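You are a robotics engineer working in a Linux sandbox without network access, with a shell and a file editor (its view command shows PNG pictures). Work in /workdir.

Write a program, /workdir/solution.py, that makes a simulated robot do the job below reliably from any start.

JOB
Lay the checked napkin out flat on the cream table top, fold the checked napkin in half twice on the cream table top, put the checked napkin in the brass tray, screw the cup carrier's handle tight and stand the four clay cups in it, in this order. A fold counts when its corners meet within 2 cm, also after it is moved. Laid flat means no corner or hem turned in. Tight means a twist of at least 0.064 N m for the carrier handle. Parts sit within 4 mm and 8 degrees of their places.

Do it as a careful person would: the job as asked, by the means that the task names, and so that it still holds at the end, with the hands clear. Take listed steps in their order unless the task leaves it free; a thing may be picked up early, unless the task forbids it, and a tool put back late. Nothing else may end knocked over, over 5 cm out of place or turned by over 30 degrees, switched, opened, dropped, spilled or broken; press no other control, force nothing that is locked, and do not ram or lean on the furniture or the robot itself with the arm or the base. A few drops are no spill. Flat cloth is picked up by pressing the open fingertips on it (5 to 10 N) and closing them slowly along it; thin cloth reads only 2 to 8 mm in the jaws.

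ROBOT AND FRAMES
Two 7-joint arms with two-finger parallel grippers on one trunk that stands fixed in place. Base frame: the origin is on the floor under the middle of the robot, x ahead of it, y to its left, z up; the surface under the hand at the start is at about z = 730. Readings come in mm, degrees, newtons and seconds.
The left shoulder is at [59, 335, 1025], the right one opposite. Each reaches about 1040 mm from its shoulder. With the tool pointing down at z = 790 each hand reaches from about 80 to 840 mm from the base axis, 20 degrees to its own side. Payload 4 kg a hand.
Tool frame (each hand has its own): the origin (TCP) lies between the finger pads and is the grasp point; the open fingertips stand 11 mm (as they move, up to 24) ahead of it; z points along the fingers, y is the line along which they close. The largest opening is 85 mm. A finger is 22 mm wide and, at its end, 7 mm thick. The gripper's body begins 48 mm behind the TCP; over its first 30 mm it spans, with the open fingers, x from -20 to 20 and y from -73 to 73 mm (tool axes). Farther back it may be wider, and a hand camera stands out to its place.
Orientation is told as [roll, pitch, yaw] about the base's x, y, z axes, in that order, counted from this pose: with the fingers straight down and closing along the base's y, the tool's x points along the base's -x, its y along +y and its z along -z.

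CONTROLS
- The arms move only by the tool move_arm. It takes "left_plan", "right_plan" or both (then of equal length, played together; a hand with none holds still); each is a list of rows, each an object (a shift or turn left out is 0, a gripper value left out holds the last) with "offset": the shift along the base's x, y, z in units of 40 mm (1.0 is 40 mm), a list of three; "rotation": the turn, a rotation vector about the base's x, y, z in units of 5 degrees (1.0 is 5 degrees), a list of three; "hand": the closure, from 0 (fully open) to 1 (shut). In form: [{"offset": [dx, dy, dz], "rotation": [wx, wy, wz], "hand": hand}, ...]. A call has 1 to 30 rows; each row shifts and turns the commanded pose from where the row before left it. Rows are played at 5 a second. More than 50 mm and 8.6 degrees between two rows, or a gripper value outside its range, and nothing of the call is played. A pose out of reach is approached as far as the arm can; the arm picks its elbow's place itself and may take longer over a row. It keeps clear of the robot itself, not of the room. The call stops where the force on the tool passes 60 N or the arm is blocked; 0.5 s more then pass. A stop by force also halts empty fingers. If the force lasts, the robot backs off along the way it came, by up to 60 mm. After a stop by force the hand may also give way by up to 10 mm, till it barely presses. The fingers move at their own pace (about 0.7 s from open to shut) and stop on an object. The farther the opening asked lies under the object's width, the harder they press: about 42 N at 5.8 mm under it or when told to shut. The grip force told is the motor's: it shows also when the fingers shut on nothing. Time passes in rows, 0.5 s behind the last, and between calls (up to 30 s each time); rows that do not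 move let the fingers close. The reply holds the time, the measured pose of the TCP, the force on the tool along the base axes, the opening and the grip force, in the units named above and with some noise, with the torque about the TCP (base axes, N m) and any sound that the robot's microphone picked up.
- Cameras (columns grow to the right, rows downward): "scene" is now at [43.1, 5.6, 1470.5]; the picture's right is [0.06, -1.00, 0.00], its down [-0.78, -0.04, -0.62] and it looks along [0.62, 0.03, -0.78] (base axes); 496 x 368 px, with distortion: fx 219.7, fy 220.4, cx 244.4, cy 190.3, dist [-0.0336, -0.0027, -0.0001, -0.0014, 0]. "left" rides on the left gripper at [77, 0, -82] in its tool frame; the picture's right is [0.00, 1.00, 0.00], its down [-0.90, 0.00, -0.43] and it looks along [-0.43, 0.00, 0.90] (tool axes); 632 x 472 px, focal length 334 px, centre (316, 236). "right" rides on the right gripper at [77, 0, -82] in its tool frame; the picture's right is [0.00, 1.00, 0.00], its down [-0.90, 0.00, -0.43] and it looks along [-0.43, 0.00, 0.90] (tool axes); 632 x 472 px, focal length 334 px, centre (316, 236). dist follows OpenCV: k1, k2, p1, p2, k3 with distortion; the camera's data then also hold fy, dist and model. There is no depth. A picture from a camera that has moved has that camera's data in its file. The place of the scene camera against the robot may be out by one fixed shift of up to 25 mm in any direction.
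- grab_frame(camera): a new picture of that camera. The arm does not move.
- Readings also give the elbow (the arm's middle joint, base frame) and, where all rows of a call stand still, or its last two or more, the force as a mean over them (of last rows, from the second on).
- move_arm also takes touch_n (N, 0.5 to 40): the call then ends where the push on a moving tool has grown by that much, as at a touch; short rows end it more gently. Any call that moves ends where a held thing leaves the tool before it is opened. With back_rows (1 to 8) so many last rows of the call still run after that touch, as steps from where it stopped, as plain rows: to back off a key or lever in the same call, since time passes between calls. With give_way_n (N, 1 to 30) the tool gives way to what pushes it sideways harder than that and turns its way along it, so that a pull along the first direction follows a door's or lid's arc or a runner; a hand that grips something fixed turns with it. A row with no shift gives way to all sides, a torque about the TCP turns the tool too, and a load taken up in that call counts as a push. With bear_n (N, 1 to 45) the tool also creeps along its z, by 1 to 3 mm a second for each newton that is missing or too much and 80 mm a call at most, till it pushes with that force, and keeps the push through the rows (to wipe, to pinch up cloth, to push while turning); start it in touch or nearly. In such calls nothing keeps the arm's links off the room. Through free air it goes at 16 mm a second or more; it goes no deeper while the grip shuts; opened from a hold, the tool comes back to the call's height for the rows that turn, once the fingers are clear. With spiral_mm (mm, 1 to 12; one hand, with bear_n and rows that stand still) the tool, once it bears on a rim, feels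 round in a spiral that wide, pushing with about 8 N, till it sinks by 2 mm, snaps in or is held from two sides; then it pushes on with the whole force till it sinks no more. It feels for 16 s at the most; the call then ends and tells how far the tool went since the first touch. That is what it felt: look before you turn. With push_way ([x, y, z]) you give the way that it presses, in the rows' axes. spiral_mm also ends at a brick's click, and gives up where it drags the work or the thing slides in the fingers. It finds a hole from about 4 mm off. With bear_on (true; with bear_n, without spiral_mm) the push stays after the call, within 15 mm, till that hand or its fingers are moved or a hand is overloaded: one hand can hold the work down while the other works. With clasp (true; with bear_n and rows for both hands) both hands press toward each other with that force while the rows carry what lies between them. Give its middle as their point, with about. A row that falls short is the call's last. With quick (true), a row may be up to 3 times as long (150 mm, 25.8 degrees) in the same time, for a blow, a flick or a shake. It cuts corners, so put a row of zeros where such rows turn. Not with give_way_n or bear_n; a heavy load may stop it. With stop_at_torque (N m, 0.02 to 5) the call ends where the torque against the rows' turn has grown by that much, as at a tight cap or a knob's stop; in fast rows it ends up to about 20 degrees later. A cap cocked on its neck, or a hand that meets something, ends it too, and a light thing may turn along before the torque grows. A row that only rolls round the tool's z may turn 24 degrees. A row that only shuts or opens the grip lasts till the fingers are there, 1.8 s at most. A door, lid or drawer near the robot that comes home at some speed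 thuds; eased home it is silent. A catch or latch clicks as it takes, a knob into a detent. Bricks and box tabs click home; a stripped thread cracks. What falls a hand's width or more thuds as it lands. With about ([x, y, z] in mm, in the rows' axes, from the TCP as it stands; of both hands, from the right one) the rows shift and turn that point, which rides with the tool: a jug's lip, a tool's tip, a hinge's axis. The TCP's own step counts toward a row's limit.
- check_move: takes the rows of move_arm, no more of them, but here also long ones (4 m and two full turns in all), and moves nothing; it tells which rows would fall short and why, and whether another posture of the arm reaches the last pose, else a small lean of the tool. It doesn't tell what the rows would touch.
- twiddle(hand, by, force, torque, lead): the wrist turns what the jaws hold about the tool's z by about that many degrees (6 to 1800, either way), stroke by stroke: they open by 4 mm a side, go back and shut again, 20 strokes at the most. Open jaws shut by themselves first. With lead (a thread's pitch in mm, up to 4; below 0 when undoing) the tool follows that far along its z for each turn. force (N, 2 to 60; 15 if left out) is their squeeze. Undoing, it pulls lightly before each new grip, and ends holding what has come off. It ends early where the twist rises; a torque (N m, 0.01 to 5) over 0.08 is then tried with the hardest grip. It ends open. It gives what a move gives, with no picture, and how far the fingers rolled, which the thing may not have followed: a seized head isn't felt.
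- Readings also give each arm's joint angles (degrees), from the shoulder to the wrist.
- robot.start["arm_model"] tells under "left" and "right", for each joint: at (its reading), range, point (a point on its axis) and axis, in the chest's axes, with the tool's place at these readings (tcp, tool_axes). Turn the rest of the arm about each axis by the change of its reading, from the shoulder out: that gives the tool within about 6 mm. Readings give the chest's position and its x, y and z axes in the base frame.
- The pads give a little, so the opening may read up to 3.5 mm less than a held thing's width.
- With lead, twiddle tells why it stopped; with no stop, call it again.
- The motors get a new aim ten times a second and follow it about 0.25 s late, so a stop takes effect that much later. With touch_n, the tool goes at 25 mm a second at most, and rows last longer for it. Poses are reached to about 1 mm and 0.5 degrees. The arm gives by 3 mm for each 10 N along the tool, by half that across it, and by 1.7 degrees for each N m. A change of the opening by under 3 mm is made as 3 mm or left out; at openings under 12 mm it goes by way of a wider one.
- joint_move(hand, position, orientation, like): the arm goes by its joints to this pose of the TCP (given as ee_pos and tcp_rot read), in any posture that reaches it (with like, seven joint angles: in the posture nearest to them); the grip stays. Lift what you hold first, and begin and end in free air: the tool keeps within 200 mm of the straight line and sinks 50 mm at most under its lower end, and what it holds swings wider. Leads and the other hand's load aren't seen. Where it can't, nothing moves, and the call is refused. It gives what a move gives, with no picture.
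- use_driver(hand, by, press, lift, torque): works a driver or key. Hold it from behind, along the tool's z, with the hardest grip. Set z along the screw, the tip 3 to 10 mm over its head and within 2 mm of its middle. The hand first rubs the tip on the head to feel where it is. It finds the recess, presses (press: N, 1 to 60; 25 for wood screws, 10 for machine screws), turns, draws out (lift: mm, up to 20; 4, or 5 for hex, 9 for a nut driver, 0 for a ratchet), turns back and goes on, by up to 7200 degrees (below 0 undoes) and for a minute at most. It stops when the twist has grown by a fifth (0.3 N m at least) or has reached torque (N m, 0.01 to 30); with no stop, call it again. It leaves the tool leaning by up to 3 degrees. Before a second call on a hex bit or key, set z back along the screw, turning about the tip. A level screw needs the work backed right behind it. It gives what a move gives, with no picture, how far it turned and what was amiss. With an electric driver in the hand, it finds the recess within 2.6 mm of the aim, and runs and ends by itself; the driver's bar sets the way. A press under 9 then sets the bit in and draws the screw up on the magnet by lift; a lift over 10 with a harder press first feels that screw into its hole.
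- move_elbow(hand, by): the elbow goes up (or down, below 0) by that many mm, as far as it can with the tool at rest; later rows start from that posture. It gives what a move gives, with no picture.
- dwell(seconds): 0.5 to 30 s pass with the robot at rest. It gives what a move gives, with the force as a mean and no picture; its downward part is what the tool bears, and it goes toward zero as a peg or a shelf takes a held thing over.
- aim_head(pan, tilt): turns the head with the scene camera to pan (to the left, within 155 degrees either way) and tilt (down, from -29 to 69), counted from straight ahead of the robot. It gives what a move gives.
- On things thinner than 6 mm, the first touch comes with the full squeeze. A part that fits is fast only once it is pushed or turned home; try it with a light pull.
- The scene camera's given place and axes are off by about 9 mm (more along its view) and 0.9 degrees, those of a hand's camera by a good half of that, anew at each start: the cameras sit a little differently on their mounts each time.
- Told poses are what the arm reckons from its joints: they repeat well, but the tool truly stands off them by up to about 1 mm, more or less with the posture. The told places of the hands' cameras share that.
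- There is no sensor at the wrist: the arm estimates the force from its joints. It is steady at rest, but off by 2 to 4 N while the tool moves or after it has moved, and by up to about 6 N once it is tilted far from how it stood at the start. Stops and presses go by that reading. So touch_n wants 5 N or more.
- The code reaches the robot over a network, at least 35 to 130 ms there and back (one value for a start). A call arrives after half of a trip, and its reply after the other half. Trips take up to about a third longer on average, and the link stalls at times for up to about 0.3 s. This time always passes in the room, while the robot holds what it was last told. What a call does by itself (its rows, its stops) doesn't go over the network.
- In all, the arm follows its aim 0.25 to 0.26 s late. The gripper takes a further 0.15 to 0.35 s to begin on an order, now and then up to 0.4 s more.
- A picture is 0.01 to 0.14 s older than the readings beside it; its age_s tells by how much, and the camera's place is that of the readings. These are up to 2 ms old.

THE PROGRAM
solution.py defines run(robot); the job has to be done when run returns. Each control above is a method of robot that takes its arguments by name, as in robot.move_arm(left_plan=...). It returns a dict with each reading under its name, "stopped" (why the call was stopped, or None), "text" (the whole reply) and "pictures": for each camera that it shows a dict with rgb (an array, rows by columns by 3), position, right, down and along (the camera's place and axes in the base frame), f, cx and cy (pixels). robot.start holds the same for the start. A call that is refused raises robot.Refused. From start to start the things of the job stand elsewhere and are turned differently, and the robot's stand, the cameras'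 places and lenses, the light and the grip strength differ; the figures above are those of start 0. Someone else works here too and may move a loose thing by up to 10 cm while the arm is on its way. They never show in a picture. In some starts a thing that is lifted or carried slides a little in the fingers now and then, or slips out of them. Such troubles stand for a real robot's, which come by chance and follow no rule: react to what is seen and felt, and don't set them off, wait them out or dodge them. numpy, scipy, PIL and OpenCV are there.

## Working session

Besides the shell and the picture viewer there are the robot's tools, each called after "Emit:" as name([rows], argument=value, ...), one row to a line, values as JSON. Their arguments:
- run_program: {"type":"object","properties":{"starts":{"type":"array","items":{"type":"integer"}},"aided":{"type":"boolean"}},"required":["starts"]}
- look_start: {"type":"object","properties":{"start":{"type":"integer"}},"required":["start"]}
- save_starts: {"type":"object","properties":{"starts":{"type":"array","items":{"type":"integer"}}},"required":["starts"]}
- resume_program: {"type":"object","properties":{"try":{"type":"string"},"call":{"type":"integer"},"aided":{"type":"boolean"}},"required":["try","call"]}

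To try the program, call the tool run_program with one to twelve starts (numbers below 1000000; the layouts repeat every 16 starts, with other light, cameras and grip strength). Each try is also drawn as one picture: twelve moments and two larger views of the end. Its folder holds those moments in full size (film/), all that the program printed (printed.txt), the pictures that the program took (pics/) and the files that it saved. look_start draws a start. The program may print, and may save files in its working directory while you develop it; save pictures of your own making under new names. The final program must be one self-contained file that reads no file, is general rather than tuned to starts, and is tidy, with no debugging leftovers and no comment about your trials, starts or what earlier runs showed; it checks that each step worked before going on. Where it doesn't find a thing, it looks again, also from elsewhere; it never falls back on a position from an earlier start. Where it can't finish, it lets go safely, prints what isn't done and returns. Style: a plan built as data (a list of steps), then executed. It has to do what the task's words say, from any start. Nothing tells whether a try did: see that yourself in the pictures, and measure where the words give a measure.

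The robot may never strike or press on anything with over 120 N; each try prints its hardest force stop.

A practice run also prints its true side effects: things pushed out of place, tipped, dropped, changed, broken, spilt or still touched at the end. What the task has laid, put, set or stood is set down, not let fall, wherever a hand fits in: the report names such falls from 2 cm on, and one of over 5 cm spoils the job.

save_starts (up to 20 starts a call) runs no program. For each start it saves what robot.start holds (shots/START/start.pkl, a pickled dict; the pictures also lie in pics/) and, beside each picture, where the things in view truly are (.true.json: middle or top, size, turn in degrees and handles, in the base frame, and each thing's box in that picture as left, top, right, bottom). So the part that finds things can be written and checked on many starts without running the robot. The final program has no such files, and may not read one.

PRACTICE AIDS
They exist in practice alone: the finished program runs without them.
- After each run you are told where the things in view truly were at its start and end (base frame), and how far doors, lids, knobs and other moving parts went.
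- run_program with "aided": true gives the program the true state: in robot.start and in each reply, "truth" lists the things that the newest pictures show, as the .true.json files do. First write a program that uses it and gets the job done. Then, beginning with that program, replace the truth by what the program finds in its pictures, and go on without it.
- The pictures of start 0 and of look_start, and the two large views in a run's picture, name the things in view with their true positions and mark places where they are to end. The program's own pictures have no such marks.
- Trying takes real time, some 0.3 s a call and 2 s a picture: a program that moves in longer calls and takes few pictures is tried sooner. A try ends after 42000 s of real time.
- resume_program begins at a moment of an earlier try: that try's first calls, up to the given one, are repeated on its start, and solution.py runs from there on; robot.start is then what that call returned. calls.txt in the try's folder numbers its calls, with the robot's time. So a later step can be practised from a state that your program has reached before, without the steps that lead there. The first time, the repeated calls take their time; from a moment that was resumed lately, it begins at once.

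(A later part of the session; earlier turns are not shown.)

```bash
cd /workdir; cat src/motion.py src/cell.py src/job.py
```

```text
from contextlib import suppress
from dataclasses import dataclass, replace
from itertools import combinations, permutations, product

import numpy as np
from scipy.spatial.transform import Rotation

# --- Robot geometry (mm, degrees) ---
LEFT, RIGHT = "left", "right"
SHOULDER = {LEFT: np.array([60.0, 335.0, 1025.0]), RIGHT: np.array([60.0, -335.0, 1025.0])}
UPPER_ARM, FOREARM, WRIST_TO_TIP = 421.0, 314.4, 333.0
TCP_TO_TIP = 23.5                       # with the jaws nearly shut
CAMERA = np.array([77.0, 0.0, -105.5])  # from the fingertips, tool axes
TOOL_DOWN = np.diag([-1.0, 1.0, -1.0])
UP = np.array([0.0, 0.0, 1.0])
OPEN, SHUT = 85.0, 0.0
ROWS_PER_S, ROWS_PER_CALL = 5.0, 30


class Trouble(Exception):
    """A step did not work out."""


def unit(v):
    v = np.asarray(v, float)
    return v / max(np.linalg.norm(v), 1e-9)


def heading(degrees):
    """Level unit vector with that azimuth."""
    return np.array([np.cos(np.radians(degrees)), np.sin(np.radians(degrees)), 0.0])


def azimuth(v):
    return float(np.degrees(np.arctan2(v[1], v[0])))


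def wrap(degrees, period=360.0):
    return (degrees + period / 2) % period - period / 2


def at_height(p, z):
    return np.array([p[0], p[1], z], float)


def apart(p, q):
    """Level distance of two points."""
    return float(np.hypot(p[0] - q[0], p[1] - q[1]))


def closure(width):
    return float(np.interp(width, [0, 9.5, 16.8, 33.8, 42.3, 85.1], [1, 0.9, 0.8, 0.6, 0.5, 0]))


@dataclass(frozen=True)
class Pose:
    """A hand's place: the point between the shut fingertips, the yaw, and the lean
    (a level vector in degrees, toward where the fingers point). The jaws close across
    the yaw's heading; the hand camera sits on the side opposite to that heading."""
    tip: np.ndarray
    yaw: float
    lean: np.ndarray = (0.0, 0.0, 0.0)
    width: float = None

    def axes(self):
        tilt = Rotation.from_rotvec([self.lean[1], -self.lean[0], 0], degrees=True)
        return (tilt * Rotation.from_euler("z", self.yaw, degrees=True)).as_matrix() @ TOOL_DOWN

    def tcp(self):
        return np.asarray(self.tip, float) - TCP_TO_TIP * self.axes()[:, 2]

    def but(self, **changes):
        return replace(self, **changes)

    def shifted(self, by):
        return replace(self, tip=np.asarray(self.tip, float) + by)


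def hand_blocks(width):
    """The hand as blocks, from the fingers up, each given by its eight corners from the fingertips (tool axes)."""
    half, end = width / 2, np.interp(width, [35, 60, OPEN], [0, -4, -12])
    finger = [((-11, 11), (half, half + 11), (end - 38, end)),
              ((-14, 14), (half, half + 24), (end - 62, end - 30)),
              ((-19, 19), (half / 2, 63 + width / 8), (-115, end - 60))]
    spans = [(x, sign * np.array(y), z) for x, y, z in finger for sign in (1, -1)]
    body = [((-x, x), (-y, y), (-380, -101)) for x, y in ((39, 17), (30, 30), (17, 41))]
    spans += [((-20, 20), (-30, 30), (-115, -71)), *body, ((-44, 44), (-44, 44), (-380, -170)),
              ((-58, -33), (-17, 17), (-145, -101)), ((62, 100), (-14, 14), (-135, -97))]
    return np.array([list(product(*span)) for span in spans], float)


def hand_corners(pose, width):
    return hand_blocks(width) @ pose.axes().T + pose.tip


def hand_distance(pose, width, points):
    """How near the hand comes to the points."""
    blocks = hand_blocks(width)
    local = ((points - pose.tip) @ pose.axes())[:, None]
    return float(np.linalg.norm(np.clip(local, blocks.min(1), blocks.max(1)) - local, axis=2).min())


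def hands_apart(poses):
    """How near two hands, with their jaws half open, come to each other."""
    corners = hand_corners(poses[RIGHT], OPEN / 2)
    return hand_distance(poses[LEFT], OPEN / 2, np.linspace(corners[:, ::2], corners[:, 1::2], 8).reshape(-1, 3))


def arm_azimuth(side, pose):
    """Azimuth of the wrist from its shoulder."""
    return azimuth(pose.tip - WRIST_TO_TIP * pose.axes()[:, 2] - SHOULDER[side])


def posture(side, pose):
    """Rough joint angles for the pose with the elbow straight up; None if out of reach or if the wrist would flip."""
    along = pose.axes()[:, 2]
    arm = pose.tip - WRIST_TO_TIP * along - SHOULDER[side]
    span = np.linalg.norm(arm)
    if not 250 < span < 714:
        return None
    bend = np.degrees(np.arccos((span ** 2 - UPPER_ARM ** 2 - FOREARM ** 2) / (2 * UPPER_ARM * FOREARM)))
    lift = np.degrees(np.arccos(arm[2] / span) - np.arcsin(FOREARM * np.sin(np.radians(bend)) / span))
    slope = np.radians(lift + bend)
    forearm = np.sin(slope) * heading(azimuth(arm)) + np.cos(slope) * UP
    cock = np.degrees(np.arccos(forearm @ along))
    if cock > 108 or np.arctan2(along @ heading(azimuth(arm)), along[2]) % (2 * np.pi) < slope + 0.2:
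        return None
    mirror = -1 if side == LEFT else 1
    roll = wrap(pose.yaw - azimuth(arm) - 180)
    return [float(q) for q in (mirror * azimuth(arm), lift, 0, bend, 0, cock, mirror * roll)]


def reachable(side, pose, toward=None):
    """The pose, leaning outward or inward (or along `toward`) as much as the reach asks for."""
    way = heading(azimuth(pose.tip - SHOULDER[side])) if toward is None else toward
    for extra in sorted(np.arange(-45, 46, 1.5), key=abs):
        leaning = pose.but(lean=np.asarray(pose.lean) + extra * way)
        if posture(side, leaning):
            return leaning
    raise Trouble(f"{np.round(pose.tip).tolist()} is out of the {side} hand's reach")


@dataclass
class Leg:
    """One straight stretch for one hand or both."""
    goals: dict
    speed: float = 240.0
    rows: int = 1


class Rig:
    """Moves the arms and keeps the newest readings."""

    def __init__(self, robot):
        self.robot = robot
        self.reading = robot.start

    def call(self, control, **arguments):
        try:
            reply = getattr(self.robot, control)(**arguments)
        except self.robot.Refused as refusal:
            raise Trouble(f"{control} was refused: {refusal}") from refusal
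        if "left_ee_pos" in reply:
            self.reading = reply
        return reply

    def width(self, side):
        return self.reading[f"{side}_width"]

    def pose(self, side):
        """The measured pose, its yaw counted through the last joint's range."""
        turn = Rotation.from_euler("xyz", self.reading[f"{side}_tcp_rot"], degrees=True)
        along = turn.apply(-UP)
        lean = unit(at_height(along, 0)) * np.degrees(np.arccos(np.clip(-along[2], -1, 1)))
        upright = Rotation.from_rotvec([-lean[1], lean[0], 0], degrees=True) * turn
        pose = Pose(np.array(self.reading[f"{side}_ee_pos"]) + TCP_TO_TIP * along,
                    azimuth(upright.apply([1, 0, 0])), lean)
        roll = self.reading[f"{side}_joint angles"][6] * (-1 if side == LEFT else 1)
        wound = arm_azimuth(side, pose) + 180 + roll
        return pose.but(yaw=wound + wrap(pose.yaw - wound))

    def rows(self, legs):
        """The rows of move_arm that lead through these legs."""
        now = {side: self.pose(side) for leg in legs for side in leg.goals}
        plans = {side: [] for side in now}
        widths = {side: self.width(side) for side in now}
        for leg in legs:
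            goals, count = dict(now), leg.rows
            for side, goal in leg.goals.items():
                middle = arm_azimuth(side, goal) + 180
                goal = goals[side] = goal.but(yaw=middle + wrap(goal.yaw - middle))
                tilt = np.linalg.norm(np.subtract(goal.lean, now[side].lean))
                way = np.linalg.norm(goal.tip - now[side].tip) + TCP_TO_TIP * np.radians(tilt)
                roll = abs(goal.yaw - now[side].yaw)
                slant = np.radians(max(np.linalg.norm(goal.lean), np.linalg.norm(now[side].lean)))
                turn = np.sqrt(roll ** 2 + tilt ** 2 + 2 * roll * tilt * np.sin(slant / 2))
                count = max(count, way * ROWS_PER_S / leg.speed, turn / 8.4)
            count = int(np.ceil(count))
            for side, start in now.items():
                goal, last = goals[side], start
                for share in np.arange(1, count + 1) / count:
                    here = Pose(start.tip + share * (goal.tip - start.tip),
                                start.yaw + share * (goal.yaw - start.yaw),
                                start.lean + share * np.subtract(goal.lean, start.lean))
                    turn = Rotation.from_matrix(here.axes() @ last.axes().T).as_rotvec(degrees=True)
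                    row = {"offset": ((here.tcp() - last.tcp()) / 40).tolist(),
                           "rotation": (turn / 5).tolist()}
                    if goal.width is not None:
                        row["hand"] = closure(widths[side] + share * (goal.width - widths[side]))
                    plans[side].append(row)
                    last = here
                if goal.width is not None:
                    widths[side] = goal.width
                now[side] = last
        return plans

    def move(self, *legs, **options):
        """Plays the legs; returns why the arms were stopped, or None."""
        plans = self.rows(legs)
        for first in range(0, len(next(iter(plans.values()))), ROWS_PER_CALL):
            part = {f"{side}_plan": rows[first:first + ROWS_PER_CALL] for side, rows in plans.items()}
            stopped = self.call("move_arm", **part, **options)["stopped"]
            if stopped:
                return stopped
        return None

    def reach(self, *legs):
        """Plays the legs, which have to go through to their end."""
        stopped = self.move(*legs)
        if stopped:
            raise Trouble(f"the arm was stopped: {stopped}")
        for side, goal in legs[-1].goals.items():
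            if np.linalg.norm(self.pose(side).tip - goal.tip) > 12:
                raise Trouble(f"the {side} hand fell short of {np.round(goal.tip).tolist()}")

    def swing(self, side, pose):
        """Takes a free hand to the pose by its joints, ending with the elbow up."""
        turn = Rotation.from_matrix(pose.axes() @ TOOL_DOWN).as_euler("xyz", degrees=True)
        return self.call("joint_move", hand=side, position=pose.tcp().tolist(),
                         orientation=turn.tolist(), like=posture(side, pose))["stopped"]


def looking(side, target, height, yaw=180.0):
    """The pose with the camera that high over the target and the fingers out of the way."""
    for tilt in range(13, 45, 3):
        pose = Pose(np.zeros(3), yaw, -tilt * heading(yaw), OPEN)
        sight = pose.axes() @ [-np.sin(np.radians(13)), 0, np.cos(np.radians(13))]
        pose = pose.but(tip=np.asarray(target) - height * sight - pose.axes() @ CAMERA)
        if posture(side, pose):
            return pose
    return reachable(side, pose)
from find import *

# --- The table and what stands on it ---
CLEAR_Z = 915.0                             # fingertips this high pass over everything
WALL_ROOM = 150.0                           # this far from the wall at the table's left edge, a hand turns freely
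BACK_ZONE = np.array([95.0, -10.0])         # a leaflet leans back behind this point (from the table's middle)
BACK_SLOPE = 54.0
GLANCES = np.array([[0, 0, 0], [-60, 50, 30], [40, -70, 50], [-40, -110, 20], [30, 120, 40]], float)


def column(foot, radius, height):
    """Points on an upright cylinder."""
    return (foot + radius * circle(24) + np.linspace(0, height, 9)[:, None, None] * UP).reshape(-1, 3)


def rim(middle, yaw, side, height):
    """Points on the upper edges and the lower corners of a square thing."""
    corners = rectangle(at_height(middle, TABLE_Z + height), yaw, side, side)
    return np.vstack([np.linspace(corners, np.roll(corners, 1, axis=0), 25).reshape(-1, 3), corners - height * UP])


class Cell:
    """What is known of the table, and the ways to find out more and to move over it."""

    def __init__(self, rig):
        self.rig = rig
        self.mounts, self.tints = {}, {}
        self.table = self.tray = self.tray_home = self.carrier = self.handle = self.napkin = None
        self.cups = []
        self.folds, self.folded_away = 0, False
        self.last_look = None

    def at(self, x, y, height=0.0):
        """A point counted from the table's middle."""
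        return self.table + [x, y, height]

    def wall(self):
        return self.table[1] + TABLE_HALF[1]

    def look(self, side):
        picture = self.rig.call("grab_frame", camera=side)["pictures"][side]
        self.last_look = Look(picture, self.mounts[side], self.rig.pose(side), self.rig.width(side), self.tints.get(side))
        self.tints[side] = self.last_look.table_tint
        return self.last_look

    def search(self, what, finder, side, target, height, others=None):
        """Looks down on the target, then from elsewhere, till the finder finds its thing."""
        for glance in GLANCES:
            spot = at_height(target + glance, target[2])
            spot[1] = min(spot[1], self.wall() - 105) if side == LEFT else spot[1]
            self.travel({side: looking(side, spot, height + glance[2]), **(others or {})})
            found = finder(self.look(side))
            if found is not None:
                return found
        raise Trouble(f"{what} cannot be found")

    def resting(self, side):
        """Where a hand waits, out of the other's way and view."""
        return reachable(side, Pose(self.at(-170, 260 if side == LEFT else -300, 290), 180, width=OPEN))

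    def travel(self, goals, over=CLEAR_Z):
        """Takes the hands to their goals, crossing the table no lower than `over` and away from the wall."""
        def raised(poses, limit=np.inf):
            tips = {side: np.clip(pose.tip, [-np.inf, -np.inf, over], [np.inf, limit, np.inf]) for side, pose in poses.items()}
            return Leg({side: pose if (tips[side] == pose.tip).all() else reachable(side, pose.but(tip=tips[side]))
                        for side, pose in poses.items()}, rows=0)

        now = {side: self.rig.pose(side) for side in goals}
        turning = LEFT in goals and abs(wrap(goals[LEFT].yaw - now[LEFT].yaw)) > 15
        limit = self.wall() - WALL_ROOM if turning else np.inf
        self.rig.reach(raised(now), raised(now, limit), raised(goals, limit), raised(goals), Leg(goals))

    def things(self, but=None):
        """The points of each thing that stands about, but for the one at `but`."""
        upright = [(cup, CUP_RADIUS, CUP_HEIGHT) for cup in self.cups] + [(self.handle, HANDLE_RADIUS, HANDLE_HEIGHT)]
        return [rim(*self.carrier, 2 * CARRIER_HALF, CARRIER_TOP), rim(*self.tray, TRAY_SIDE, TRAY_RIM)] + [
            column(*thing) for thing in upright if thing[0] is not None and (but is None or apart(thing[0], but) > 20)]

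    def clearance(self, pose, width, but=None):
        """How near the hand comes to the wall, the leaflet, the things and, behind its fingers, the table."""
        blocks = hand_corners(pose, width) - self.table
        x, y, z = blocks.reshape(-1, 3).T
        slope = np.radians(BACK_SLOPE)
        leaflet = np.maximum(BACK_ZONE[1] - y, z * np.cos(slope) - (x - BACK_ZONE[0]) * np.sin(slope))
        return min(hand_distance(pose, width, np.vstack(self.things(but))), leaflet.min(),
                   TABLE_HALF[1] - y.max(), blocks[2:, :, 2].min())

    def note_standing(self, look):
        """Takes over what the look shows of the carrier, its handle and the cups; True if all are known."""
        self.carrier = find_carrier(look, self.table) or self.carrier
        handle = find_handle(look, self.table)
        self.handle = self.handle if handle is None else handle
        self.note_cups(look, find_cups(look, self.table))
        return True if self.carrier and self.handle is not None and len(self.cups) == 4 else None

    def note_cups(self, look, cups):
        """Keeps the cups known before, unless the look shows that they are gone."""
        self.cups = (cups + [old for old in self.cups if all(apart(old, cup) > 45 for cup in cups)
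                             and not shows_table(look, old + CUP_HEIGHT * UP, CUP_RADIUS - 8)])[:4]


def calibrate(cell):
    """Finds how the hand cameras sit on their mounts."""
    rig = cell.rig
    for side in (LEFT, RIGHT):
        mount = find_mount(rig.robot.start["pictures"][side], rig.pose(side))
        cell.mounts[side] = np.zeros(6) if mount is None else mount


def survey(cell):
    """Finds the table and the things that stand on it."""
    right, left = np.array([470.0, -280.0, TABLE_Z]), np.array([560.0, 300.0, TABLE_Z])
    for side, target in ((LEFT, left), (RIGHT, right)):
        if cell.rig.swing(side, looking(side, target, 470)):
            raise Trouble(f"the {side} arm was stopped on its way to look")
    cell.table = cell.search("the table", find_table, RIGHT, right, 470)
    cell.search("the carrier with its handle and cups", cell.note_standing, LEFT, cell.at(-60, 270), 500,
                {RIGHT: looking(RIGHT, cell.at(-70, -250), 470)})


def slide_tray(cell, near, goal):
    """Takes the tray, which is near that point, by its near rim and slides it to the goal (middle and yaw)."""
    def grip(place, height, width=None):
        middle, yaw = place
        return {RIGHT: reachable(RIGHT, Pose(at_height(middle - (TRAY_SIDE / 2 - 1.5) * heading(yaw), TABLE_Z + height),
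                                             yaw + 90, width=width), heading(yaw))}

    rig = cell.rig
    cell.tray = cell.search("the tray", lambda look: find_tray(look, cell.table), RIGHT, near, 470)
    before, (place, yaw) = cell.last_look, goal(cell.tray)
    if apart(cell.tray[0], place) < 12 and abs(cell.tray[1] - yaw) < 4:
        return
    cell.travel(grip(cell.tray, 70, 36))
    if has_moved("brass", before, cell.look(RIGHT), grip(cell.tray, TRAY_RIM)[RIGHT].tip):
        raise Trouble("the tray has been moved")
    rig.reach(Leg(grip(cell.tray, 10), speed=150), Leg(grip(cell.tray, 10, SHUT)))
    if not 1 < rig.width(RIGHT) < 8:
        raise Trouble("the tray's rim is not in the jaws")
    rig.reach(Leg(grip((place, yaw), 10), speed=160), Leg(grip((place, yaw), 10)), Leg(grip((place, yaw), 10, 30)),
              Leg(grip((place, yaw), 70)))
    cell.tray = (place, yaw)


def park_tray(cell):
    """Makes room for the napkin."""
    def back_corner(tray):
        cell.tray_home = cell.tray_home or tray
        return cell.at(184, -345), 0.0

    slide_tray(cell, cell.tray[0] if cell.tray else cell.at(-70, -250), back_corner)


def return_tray(cell):
    slide_tray(cell, cell.tray[0], lambda tray: cell.tray_home)
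from carrier import *
from cloth import *

# --- The job ---


def let_go(cell):
    """Sets down what is still held, opens the hands and lifts them off the table."""
    rig = cell.rig
    if cell.table is None:
        return
    for side in (LEFT, RIGHT):
        with suppress(Trouble):
            if has_cloth(rig, side) and not cell.folded_away:
                put_down(cell, side)
            pose = rig.pose(side)
            if rig.reading[f"{side}_grasp_force"] > 3 and rig.width(side) > MOST_CLOTH:
                rig.move(Leg({side: pose.but(tip=at_height(pose.tip, TABLE_Z))}, speed=25), touch_n=5)
    with suppress(Trouble):
        free = {side: rig.pose(side).but(width=min(max(rig.width(side) + 12, 28), OPEN)) for side in (LEFT, RIGHT)}
        rig.move(Leg(free), Leg(free, rows=3), Leg({side: reachable(side, pose.but(
            tip=at_height(pose.tip, max(pose.tip[2], CLEAR_Z + 50)))) for side, pose in free.items()}))
    for side in (LEFT, RIGHT):
        if abs(rig.reading[f"{side}_joint angles"][2]) > 50 or rig.reading[f"{side}_joint angles"][5] < 0:
            with suppress(Trouble):
                rig.swing(side, cell.resting(side))


def clear_hands(cell):
    cell.travel({side: cell.resting(side) for side in (LEFT, RIGHT)})


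@dataclass(frozen=True)
class Step:
    """The action raises Trouble unless it finds its aim reached. After that, `resume` tells
    with which action to go on; without one, the same action is tried again."""
    aim: str
    action: callable
    tries: int = 4
    resume: callable = None


PLAN = [
    Step("find how the hand cameras sit", calibrate),
    Step("find the table and the things on it", survey),
    Step("make room for the napkin", park_tray),
    Step("lay the napkin out flat", lay_flat, 3),
    Step("fold the napkin in half", fold_first, 4, napkin_needs),
    Step("fold the napkin in half again", fold_second, 4, napkin_needs),
    Step("draw the tray up", fetch_tray),
    Step("put the napkin in the tray", put_in_tray, 4, napkin_needs),
    Step("slide the tray back to its place", return_tray),
    Step("make room round the carrier", draw_carrier),
    Step("stand the handle on the carrier's stud", set_handle, 6),
    Step("screw the handle tight", tighten, 4, lambda cell: set_handle),
    Step("stand the four cups in the carrier", stand_cups, 10),
    Step("take the hands clear", clear_hands),
]


def execute(cell, plan):
    actions = [step.action for step in plan]
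    failures, index, resume = [0] * len(plan), 0, None
    while index < len(plan):
        try:
            index, resume = actions.index(resume(cell)) if resume else index, None
            plan[index].action(cell)
            index += 1
        except (Trouble, ValueError, cv2.error) as trouble:
            print(f"Could not {plan[index].aim}: {trouble}.")
            let_go(cell)
            failures[index] += 1
            resume = plan[index].resume
            if failures[index] == plan[index].tries:
                print("Not done: " + "; ".join(step.aim for step in plan[index:-1]) + ".")
                return
    print("The job is done.")


def run(robot):
    execute(Cell(Rig(robot)), PLAN)
```

```bash
cd /workdir; cat src/find.py
```

```text
from sight import *

# --- The things of the job (mm) ---
TABLE_Z, TABLE_HALF = 730.0, np.array([320.0, 480.0])
NAPKIN_SIDE = 334.0
STRIPE_PERIOD, STRIPE_OFF_MIDDLE = 29.8, 4.25   # the middle stripe misses the napkin's middle
TRAY_SIDE, TRAY_RIM, TRAY_FLOOR = 245.0, 22.0, 4.0
CARRIER_HALF, CARRIER_TOP, HOLE_OUT, HOLE_RADIUS = 80.0, 32.0, 60.7, 23.4
CUP_RADIUS, CUP_FOOT_RADIUS, CUP_HEIGHT, CUP_SEAT = 28.5, 19.0, 64.0, 9.0
HANDLE_HEIGHT, HANDLE_RADIUS, KNOB_MIDDLE, STEM_RADIUS, FOOT_HEIGHT = 127.0, 13.5, 112.0, 3.3, 13.5

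# Outlines from the foot up, as (height, radius).
CUP_SHAPE = np.array([(0, CUP_FOOT_RADIUS), (CUP_HEIGHT, CUP_RADIUS)])
HANDLE_SHAPE = np.array([(0, 12.3), (FOOT_HEIGHT, 12.3), (FOOT_HEIGHT + 1, STEM_RADIUS), (94, STEM_RADIUS),
                         (99, HANDLE_RADIUS), (HANDLE_HEIGHT, HANDLE_RADIUS)])


class Look(View):
    """A hand camera's view with its colours told apart, relative to the table's own colour."""

    def __init__(self, picture, mount, pose, width, table_tint=None):
        super().__init__(picture, mount)
        hand = np.zeros(self.rgb.shape[:2], np.uint8)
        for block in hand_corners(pose, width)[:7]:
            cv2.fillConvexPoly(hand, cv2.convexHull(self.project(block).astype(np.int32)), 1)
        self.seen = np.float32(cv2.dilate(hand, disc(3)) == 0)
        logs = np.log(cv2.GaussianBlur(self.rgb, (0, 0), 0.7) + 4)
        self.green = np.ascontiguousarray(logs[..., 1])
        tint = logs[..., :2] - logs[..., 1:]
        if table_tint is None:
            pale = (np.abs(tint).max(2) < 0.5) & (self.green > np.percentile(self.green, 60)) & (self.seen > 0)
            table_tint = np.median(tint[:len(pale) // 2][pale[:len(pale) // 2]], axis=0)
        self.table_tint = table_tint
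        reddish, yellowish = (tint - table_tint).transpose(2, 0, 1)
        self.tinted = np.float32(np.abs(reddish) + np.abs(yellowish))
        self.pale = self.green - self.tinted
        lit = logs[..., 0] > np.percentile(logs[..., 0][self.tinted <= max(self.tinted.min(), 0.15)], 70) - 1.0
        self.red = np.float32(reddish - yellowish) * lit * self.seen
        self.brass = np.float32(yellowish - reddish > 0.3) * self.seen
        self.brown = np.float32((reddish > 0.2) & (self.red < 0.7)) * self.seen * (1 - self.brass)


def disc(radius):
    return cv2.getStructuringElement(cv2.MORPH_ELLIPSE, (2 * radius + 1,) * 2)


def circle(count):
    return np.array([heading(angle) for angle in np.arange(count) * 360 / count])


class Ground:
    """A level plane round a point, as a map of 1 mm squares: columns along x, rows along y."""

    def __init__(self, centre, reach, z):
        self.origin = np.round(centre[:2]) - reach
        x, y = np.meshgrid(*(np.arange(2 * r) for r in np.broadcast_to(reach, 2)))
        self.points = np.dstack([x + self.origin[0], y + self.origin[1], np.full(x.shape, z)])

    def draw(self, look, image):
        return sample(image, look.project(self.points), 0)

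    def place(self, column_row):
        return at_height(np.asarray(column_row) + self.origin, TABLE_Z)

    def before_leaflet(self, table):
        """Leaves out the leaflet, which has pictures of the very things."""
        return (self.points[..., 0] < table[0] + 125) | (self.points[..., 1] < table[1] - 20)

    def within(self, table, margin=0.0):
        return (np.abs(self.points[..., :2] - table[:2]) < TABLE_HALF + margin).all(2)


def largest_outline(mask):
    outlines = cv2.findContours(np.uint8(mask), cv2.RETR_EXTERNAL, cv2.CHAIN_APPROX_NONE)[0]
    return max(outlines, key=cv2.contourArea)[:, 0] if outlines else None


def edge_score(look, image, points, higher, contrast, worst=-1):
    """How well outlines (..., points, 3) lie on edges, up to 1; hidden points count 0."""
    rise = sample(image, look.project(points + higher)) - sample(image, look.project(points - higher))
    return (np.clip(np.nan_to_num(rise) / contrast, worst, 1) * sample(look.seen, look.project(points), 0)).mean(-1)


def fit_place(look, image, outline, guess, contrast):
    """Fits a thing's place; outline(place) gives its edge points and the way to their brighter side."""
    def pixels(place):
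        points, higher, along = outline(place)
        return edge_pixels(look, points, along, higher)

    image = np.where(look.seen > 0, image, np.float32("nan"))
    return fit_edges(image, pixels, guess, np.full(len(guess), 5.0), contrast, (4, 2))


def find_table(look):
    """The table's middle, from its near right corner."""
    ground = Ground(look.position, 420, TABLE_Z)
    tinted, light, seen, brass = (ground.draw(look, image) for image in (look.tinted, look.green, look.seen, look.brass))
    cream = (tinted < 0.25) & (light > np.percentile(look.green, 80) - 0.7)
    shares = []
    for axis, length in ((1, 320), (0, 160)):
        def inside(image, mm=4):
            return np.roll(image, -mm, axis)

        step = np.maximum((inside(tinted, -4) - inside(tinted)) / 0.12, (inside(light) - inside(light, -4)) / 0.4)
        edge = np.clip(step, 0, 1) * inside(cream) * inside(cream, 9) * inside(seen * (1 - brass), -4)
        shares.append(cv2.blur(np.float32(edge), (5, length) if axis else (length, 5),
                               anchor=(2, 0) if axis else (0, 2), borderType=cv2.BORDER_CONSTANT))
    score = shares[0] * shares[1]
    row, column = np.unravel_index(score.argmax(), score.shape)
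    return ground.place(np.array([column, row]) + TABLE_HALF) if score.max() > 0.3 else None


def find_tray(look, table):
    """The tray's middle and yaw."""
    ground = Ground(table, TABLE_HALF.astype(int) + 25, TABLE_Z + TRAY_RIM)
    brass = np.uint8(ground.draw(look, look.brass) > 0.5)
    outline = largest_outline(cv2.morphologyEx(cv2.morphologyEx(brass, cv2.MORPH_CLOSE, disc(3)),
                                               cv2.MORPH_OPEN, disc(2)))
    if outline is None:
        return None
    middle, sides, yaw = cv2.minAreaRect(outline)
    if np.abs(np.array(sides) - TRAY_SIDE).max() > 9:
        return None
    return ground.place(middle), wrap(yaw, 90)


def carrier_outline(place):
    """Edges of the carrier's top plate; the plate is lighter than its holes, the table lighter still."""
    rim = circle(20)
    out = circle(4)
    side = np.cross(UP, out)
    steps = np.linspace(-60, 60, 10)[:, None, None]
    points = np.vstack([(HOLE_OUT * circle(8)[1::2, None] + HOLE_RADIUS * rim).reshape(-1, 3),
                        (CARRIER_HALF * out + steps * side).reshape(-1, 3)])
    higher = np.vstack([np.tile(rim, (4, 1)), np.tile(out, (len(steps), 1))])
    turn = Rotation.from_euler("z", place[2], degrees=True)
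    higher = turn.apply(higher)
    return turn.apply(points) + at_height(place, TABLE_Z + CARRIER_TOP), higher, np.cross(UP, higher)


def find_carrier(look, table):
    """The carrier's middle and yaw."""
    ground = Ground(table, TABLE_HALF.astype(int) + 25, TABLE_Z + CARRIER_TOP)
    brown = ground.draw(look, look.brown) * (ground.points[..., 0] < table[0] + 110)
    filled = cv2.blur(np.float32(brown), (130, 130))
    if filled.max() < 0.7:
        return None
    spots = ground.points[::3, ::3][filled[::3, ::3] > filled.max() - 0.1] * [1, 1, 0]
    best = (-1, None)
    for yaw in range(-45, 45, 3):
        points, higher, _ = carrier_outline([0, 0, yaw])
        scores = edge_score(look, look.green, spots[:, None] + points, 4 * higher, 0.4)
        best = max(best, (scores.max(), [*spots[scores.argmax(), :2], yaw]))
    place, share = fit_place(look, look.green, carrier_outline, best[1], 0.12)
    in_view = sample(look.seen, look.project(carrier_outline(place)[0]), 0).mean()
    return (at_height(place, TABLE_Z), place[2]) if share > 0.4 and in_view > 0.9 else None


def follow_carrier(look, carrier):
    """The carrier's middle and yaw, if it still stands about there."""
    place, share = fit_place(look, look.green, carrier_outline, [*carrier[0][:2], carrier[1]], 0.12)
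    return (at_height(place, TABLE_Z), place[2]) if share > 0.25 and apart(place, carrier[0]) < 8 else None


def cup_score(look, feet, step=2.2, contrast=0.5):
    """How well upright cups with their feet at these points (..., 3) fit the picture: the rim's
    inner edge on the camera's side, its outer edge on the far side."""
    feet = np.asarray(feet, float)[..., None, :]
    away = (feet - look.position) * [1, 1, 0] + 1e-6
    away = away / np.linalg.norm(away, axis=-1, keepdims=True)
    rim = circle(32)
    ways = rim[:, :1] * away + rim[:, 1:2] * np.cross(UP, away)
    radii = np.where(rim[:, :1] > -0.1, CUP_RADIUS - 0.6, CUP_RADIUS - 3.3)
    return edge_score(look, look.pale, feet + CUP_HEIGHT * UP + radii * ways, step * ways, contrast, 0)


def hole_filled(look, hole):
    """Whether a cup stands in that hole of the carrier; None if the picture does not tell."""
    ways = circle(24)
    empty = edge_score(look, look.green, at_height(hole, TABLE_Z + CARRIER_TOP) + HOLE_RADIUS * ways, 2.2 * ways, 0.4, 0)
    filled = cup_score(look, hole + np.mgrid[-3:4, -3:4, :1].reshape(3, -1).T).max()
    return bool(filled > empty) if max(filled, empty) > 0.6 and abs(filled - empty) > 0.12 else None


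def follow_cup(look, foot):
    """The foot of the upright cup, if it stands about there."""
    spots = foot + np.mgrid[-8:8.1:0.5, -8:8.1:0.5, :1].reshape(3, -1).T
    scores = cup_score(look, spots, 1.2, 2.5)
    found = spots[scores >= 0.97 * scores.max()].mean(0)
    return found if cup_score(look, found) > 0.5 and apart(found, foot) < 7 else None


def find_cups(look, table, lift=0.0):
    """The feet of the upright cups that stand that high over the table, the clearest first."""
    ground = Ground(table, TABLE_HALF.astype(int), TABLE_Z + lift + CUP_HEIGHT)
    brown = ground.draw(look, look.brown) * ground.before_leaflet(table)
    spots = ground.points[::2, ::2][cv2.blur(np.float32(brown), (37, 37))[::2, ::2] > 0.85] - CUP_HEIGHT * UP
    scores = cup_score(look, spots) if len(spots) else np.zeros(1)
    cups = []
    while scores.max() > 0.8:
        spot = spots[scores.argmax()]
        scores[np.linalg.norm(spots - spot, axis=1) < 50] = -1
        cups.append(follow_cup(look, spot))
    return [cup for cup in cups if cup is not None]


def handle_outline(look, foot):
    """Edges of the upright handle's brass foot and stem, and of its knob."""
    away = unit(at_height(foot - look.position, 0))
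    across = np.cross(UP, away)
    arc = circle(24)
    arc = arc[(arc[:, 0] > -0.3) & (np.abs(arc[:, 1]) > 0.4)]
    ways = arc[:, :1] * away + arc[:, 1:2] * across
    radii = np.r_[np.full(5, STEM_RADIUS), np.full(4, HANDLE_RADIUS - 0.5)][:, None]
    heights = np.r_[np.linspace(25, 60, 5), np.linspace(105, 118, 4)][:, None]
    points = [12.3 * ways + FOOT_HEIGHT * UP] + [sign * radii * across + heights * UP for sign in (1, -1)]
    higher = [ways] + [np.tile(sign * across, (len(radii), 1)) for sign in (1, -1)]
    along = [np.cross(UP, ways), np.tile(UP, (2 * len(radii), 1))]
    return foot + np.vstack(points), np.vstack(higher), np.vstack(along)


def find_handle(look, table):
    """The foot of the handle that stands loose on the table."""
    ground = Ground(table, TABLE_HALF.astype(int), TABLE_Z + FOOT_HEIGHT / 2)
    brass = np.float32(ground.draw(look, look.brass))
    scores = cv2.blur(brass, (15, 15)) - 2 * cv2.blur(brass, (61, 61))
    spots = ground.points[scores > 0.25] * [1, 1, 0] + TABLE_Z * UP
    if not len(spots):
        return None
    foot = spots[:, None] + 9 * circle(12) + FOOT_HEIGHT / 2 * UP
    knob = spots[:, None] + 9 * circle(12) + KNOB_MIDDLE * UP
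    stem = spots[:, None] + np.linspace(20, 90, 12)[:, None] * UP
    scores = (sample(look.brass, look.project(foot), 0) + sample(look.brown, look.project(knob), 0)
              + sample(np.maximum(look.brass, look.brown), look.project(stem), 0)).mean(1)
    if scores.max() < 2.2:
        return None
    guess = spots[scores > scores.max() - 0.1].mean(0)[:2]
    place, share = fit_place(look, -look.tinted, lambda p: handle_outline(look, at_height(p, TABLE_Z)), guess, 0.15)
    return at_height(place, TABLE_Z) if share > 0.4 else None


def shows_foot(look, foot):
    """Whether the handle's brass foot is at that point."""
    return sample(look.brass, look.project(foot + 9 * circle(24) + FOOT_HEIGHT * UP), 0).mean() > 0.4


def shows_table(look, point, radius):
    """Whether a good part of the level circle round the point shows the bare table."""
    bare = look.seen * (look.tinted < 0.15) * (look.green > np.median(look.green) - 0.3)
    return sample(np.float32(bare), look.project(point + radius * circle(24)), 0).mean() > 0.4


def find_lying(look, table, shape, known):
    """The middle of a thing of that shape that lies on its side, and the azimuth from its foot to its top.
    `known` holds the points of each thing that is not meant."""
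    free = look.seen.copy()
    for points in known:
        cv2.fillConvexPoly(free, cv2.convexHull(look.project(points).astype(np.int32)), 0)
    ground = Ground(table, TABLE_HALF.astype(int), TABLE_Z + shape[[0, -1], 1].mean())
    coloured = np.float32(ground.draw(look, (2 * np.maximum(look.brown, look.brass) - 1) * free) * ground.before_leaflet(table))
    outline = np.vstack([shape, shape[::-1] * [1, -1]]) - [shape[-1, 0] / 2, 0]

    def best_match(image, yaws):
        matches = []
        for yaw in yaws:
            corners = np.int32(outline @ [heading(yaw)[:2], heading(yaw + 90)[:2]] * 16 + 80 * 16)
            inside = cv2.fillPoly(np.zeros((161, 161), np.float32), [corners], 1, shift=4)
            around = cv2.dilate(inside, disc(7)) - inside
            scores = cv2.filter2D(image, -1, (inside / inside.sum() - around / around.sum()) / 2, borderType=cv2.BORDER_CONSTANT)
            matches.append((scores.max(), np.unravel_index(scores.argmax(), scores.shape)[::-1], yaw))
        return max(matches)

    _, (column, row), yaw = best_match(coloured, range(0, 360, 10))
    left, top = max(column - 90, 0), max(row - 90, 0)
    score, (column, row), yaw = best_match(coloured[top:row + 90, left:column + 90], range(yaw - 8, yaw + 9))
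    return (ground.place([left + column, top + row]), yaw) if score > 0.45 else None


@dataclass
class Corner:
    tip: np.ndarray
    inward: np.ndarray
    angle: float
    square: float       # 1 where the weave runs along the edges of a right angle, -1 across them


class Napkin:
    """The napkin's outline as seen from above."""

    def __init__(self, ground, red, outline):
        self.mask = cv2.fillPoly(np.zeros(red.shape, np.uint8), [outline], 1)
        self.ground = ground
        self.spread = cv2.contourArea(outline) / NAPKIN_SIDE ** 2
        self.middle = ground.place(np.argwhere(self.mask).mean(0)[::-1])
        self.outline = self.even_steps(outline + ground.origin)
        slope = cv2.Sobel(red, cv2.CV_32F, 1, 0) + 1j * cv2.Sobel(red, cv2.CV_32F, 0, 1)
        self.weave = slope ** 4 / (np.abs(slope) ** 2 + 1e-6) * cv2.erode(self.mask, disc(4))

    @staticmethod
    def even_steps(outline):
        """The outline in steps of 1 mm, anticlockwise."""
        if cv2.contourArea(np.float32(outline), oriented=True) < 0:
            outline = outline[::-1]
        loop = gaussian_filter1d(outline.astype(float), 1.5, axis=0, mode="wrap")
        loop = np.vstack([loop, loop[:1]])
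        way = np.r_[0, np.cumsum(np.linalg.norm(np.diff(loop, axis=0), axis=1))]
        steps = np.arange(int(way[-1]))
        return np.c_[np.interp(steps, way, loop[:, 0]), np.interp(steps, way, loop[:, 1]), np.full(len(steps), TABLE_Z)]

    def corners(self):
        """Where the outline sticks out."""
        def along(mm):
            return np.roll(self.outline, -mm, axis=0)

        ahead, back = along(22) - self.outline, along(-22) - self.outline
        angles = np.degrees(np.arctan2(np.cross(ahead, back)[:, 2], (ahead * back).sum(1))) % 360
        corners = []
        for i in np.flatnonzero((angles == minimum_filter1d(angles, 37, mode="wrap")) & (angles < 140)):
            ahead, back = (unit(along(26 * way)[i] - along(5 * way)[i]) for way in (1, -1))
            inward = unit(ahead + back)
            near = np.linalg.norm(self.ground.points - self.outline[i] - 24 * inward, axis=2) < 26
            weave = self.weave[near].sum() / (np.abs(self.weave[near]).sum() + 1e-6)
            square = -np.real(weave * np.exp(-4j * np.radians(azimuth(inward))))
            corners.append(Corner(self.outline[i] - inward, inward, np.degrees(np.arccos(ahead @ back)), square))
        return corners

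    def quadrangle(self):
        """The four points where straight lines through the outline's sides meet, anticlockwise."""
        box = self.box()
        lines = []
        for start, end in zip(box, np.roll(box, -1, axis=0)):
            along = unit(end - start)
            share = (self.outline - start) @ along / apart(start, end)
            depth = (self.outline - start) @ np.cross(UP, along)
            side = self.outline[(np.abs(share - 0.5) < 0.42) & (depth < 50)]
            if len(side) < 20:
                return box
            x, y, *point = cv2.fitLine(np.float32(side[:, :2]), cv2.DIST_HUBER, 0, 0.01, 0.01).ravel()
            lines.append([-y, x, np.dot([-y, x], point)])
        pairs = np.stack([np.roll(lines, 1, axis=0), lines], axis=1)
        return np.array([at_height(np.linalg.solve(pair[:, :2], pair[:, 2]), TABLE_Z) for pair in pairs])

    def box(self):
        """The smallest rectangle round the outline, anticlockwise from the near right corner."""
        middle, sides, yaw = cv2.minAreaRect(np.float32(self.outline[:, :2]))
        if abs(wrap(yaw, 180)) > 45:
            sides = sides[::-1]
        return rectangle(at_height(middle, TABLE_Z), wrap(yaw, 90), *sides)

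    def blunt(self):
        """How far the outline stays away from each corner of its quadrangle."""
        return np.linalg.norm(self.quadrangle()[:, None] - self.outline, axis=2).min(1)


def rectangle(middle, yaw, length, width):
    """Its corners, anticlockwise from the near right one."""
    signs = np.array([[-1, -1], [1, -1], [1, 1], [-1, 1]])
    return middle + signs @ [length / 2 * heading(yaw), width / 2 * heading(yaw + 90)]


def side_lengths(corners):
    return np.linalg.norm(corners - np.roll(corners, -1, axis=0), axis=1)


def to_stripe(look, point, way, band=12.0):
    """How far it is from the point, along the way, to the middle of the nearest white stripe."""
    steps = np.arange(-30, 30) + 0.5
    pixels = look.project(point + 2 * UP + steps[:, None] * way + np.linspace(-band, band, 24)[:, None, None] * np.cross(UP, way))
    profile = sample(look.red, pixels, 0).sum(0) / (sample(look.seen, pixels, 0).sum(0) + 1e-3)
    wave = (profile.mean() - profile) @ np.exp(2j * np.pi * steps / STRIPE_PERIOD)
    return float(np.angle(wave) * STRIPE_PERIOD / (2 * np.pi))


def find_edge(look, point, outward):
    """Where the cloth ends, from the point outward, and the way along that edge (anticlockwise)."""
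    along, depths = np.cross(UP, outward), np.arange(-10, 40, 0.25)
    patch = point + 1.5 * UP + np.arange(-29.5, 30)[:, None, None] * along + depths[:, None] * outward
    red = sample(look.red, look.project(patch), 0)
    ends = np.where(red > np.percentile(red, 90) / 2, depths, depths[0]).max(1)
    before, after = np.percentile(ends.reshape(2, -1), 65, axis=1)
    if not depths[0] < min(before, after) <= max(before, after) < depths[-1] or abs(after - before) > 8:
        raise Trouble("the napkin's edge is not where it was seen")
    return point + (before + after) / 2 * outward, unit(30 * along + (after - before) * outward)


def wider_margin(look, corners):
    """1 if the stripes leave the wider margin at the cloth's far edge, -1 if at its near edge."""
    near_right, far_right, far_left, near_left = corners
    margins = 0.0
    for share in (0.55, 0.7, 0.85):
        near, far = near_right + share * (near_left - near_right), far_right + share * (far_left - far_right)
        way = unit(far - near)
        margins += to_stripe(look, far - 48 * way, -way) - to_stripe(look, near + 48 * way, way)
    return np.sign(margins)


def cloth_middle(look, corners, inset):
    """Where the cloth is halved between its near and far edge, that far inside its left edge
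    (or its right one, below 0). Counting by the stripes leaves wrinkles out of account."""
    near, far = corners[[3, 2]] if inset > 0 else corners[:2]
    way, beyond = unit(far - near), wider_margin(look, corners) * STRIPE_OFF_MIDDLE
    middle = (near + far) / 2 - inset * np.cross(UP, way)
    return middle + to_stripe(look, middle - beyond * way, way) * way


def has_moved(colour, before, now, place):
    """Whether, near the place, one look shows that colour where the other shows the bare table."""
    ground = Ground(place, 130, place[2])
    there = [ground.draw(look, getattr(look, colour)) > 0.7 for look in (before, now)]
    bare = [cv2.erode(np.uint8(ground.draw(look, look.seen * (look.tinted < 0.2)) > 0.5), disc(11)) for look in (before, now)]
    return (there[0] * bare[1]).sum() + (there[1] * bare[0]).sum() > 250


def find_napkin(look, table, z=TABLE_Z + 1):
    """The napkin, if all of it is in the picture."""
    ground = Ground(table, TABLE_HALF.astype(int) + 30, z)
    red = ground.draw(look, look.red)
    checks = cv2.morphologyEx(np.uint8((red > 0.6) & ground.within(table, 5)), cv2.MORPH_OPEN, disc(1))
    stripes = np.uint8((red > 0.13) & (ground.draw(look, look.tinted) < 0.5)) & cv2.dilate(checks, disc(11))
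    stripes = cv2.morphologyEx(stripes, cv2.MORPH_OPEN, disc(2))
    outline = largest_outline(cv2.morphologyEx(checks | stripes, cv2.MORPH_CLOSE, disc(8)))
    if outline is None or cv2.contourArea(outline) < 0.05 * NAPKIN_SIDE ** 2:
        return None
    napkin = Napkin(ground, red, outline)
    napkin.whole = not (cv2.dilate(napkin.mask, disc(4)) & (ground.draw(look, look.seen) < 0.5)).any()
    return napkin


def pair_score(first, second):
    """How much two corners of the outline look like the two ends of one hem."""
    length, way = apart(first.tip, second.tip), unit(second.tip - first.tip)
    score = 3 * min(length / NAPKIN_SIDE, 1) - max(length - NAPKIN_SIDE - 12, 0) / 15
    slants = [wrap(azimuth(first.inward) - azimuth(way)), wrap(azimuth(-way) - azimuth(second.inward))]
    side = np.sign(sum(slants))
    for corner, slant in zip((first, second), slants):
        score += 0.5 * corner.square - max(corner.angle - 95, 0) / 30 - max(75 - corner.angle, 0) / 100
        score -= min(abs(side * slant - corner.angle / 2) / 30, 1.5)
    return score
```

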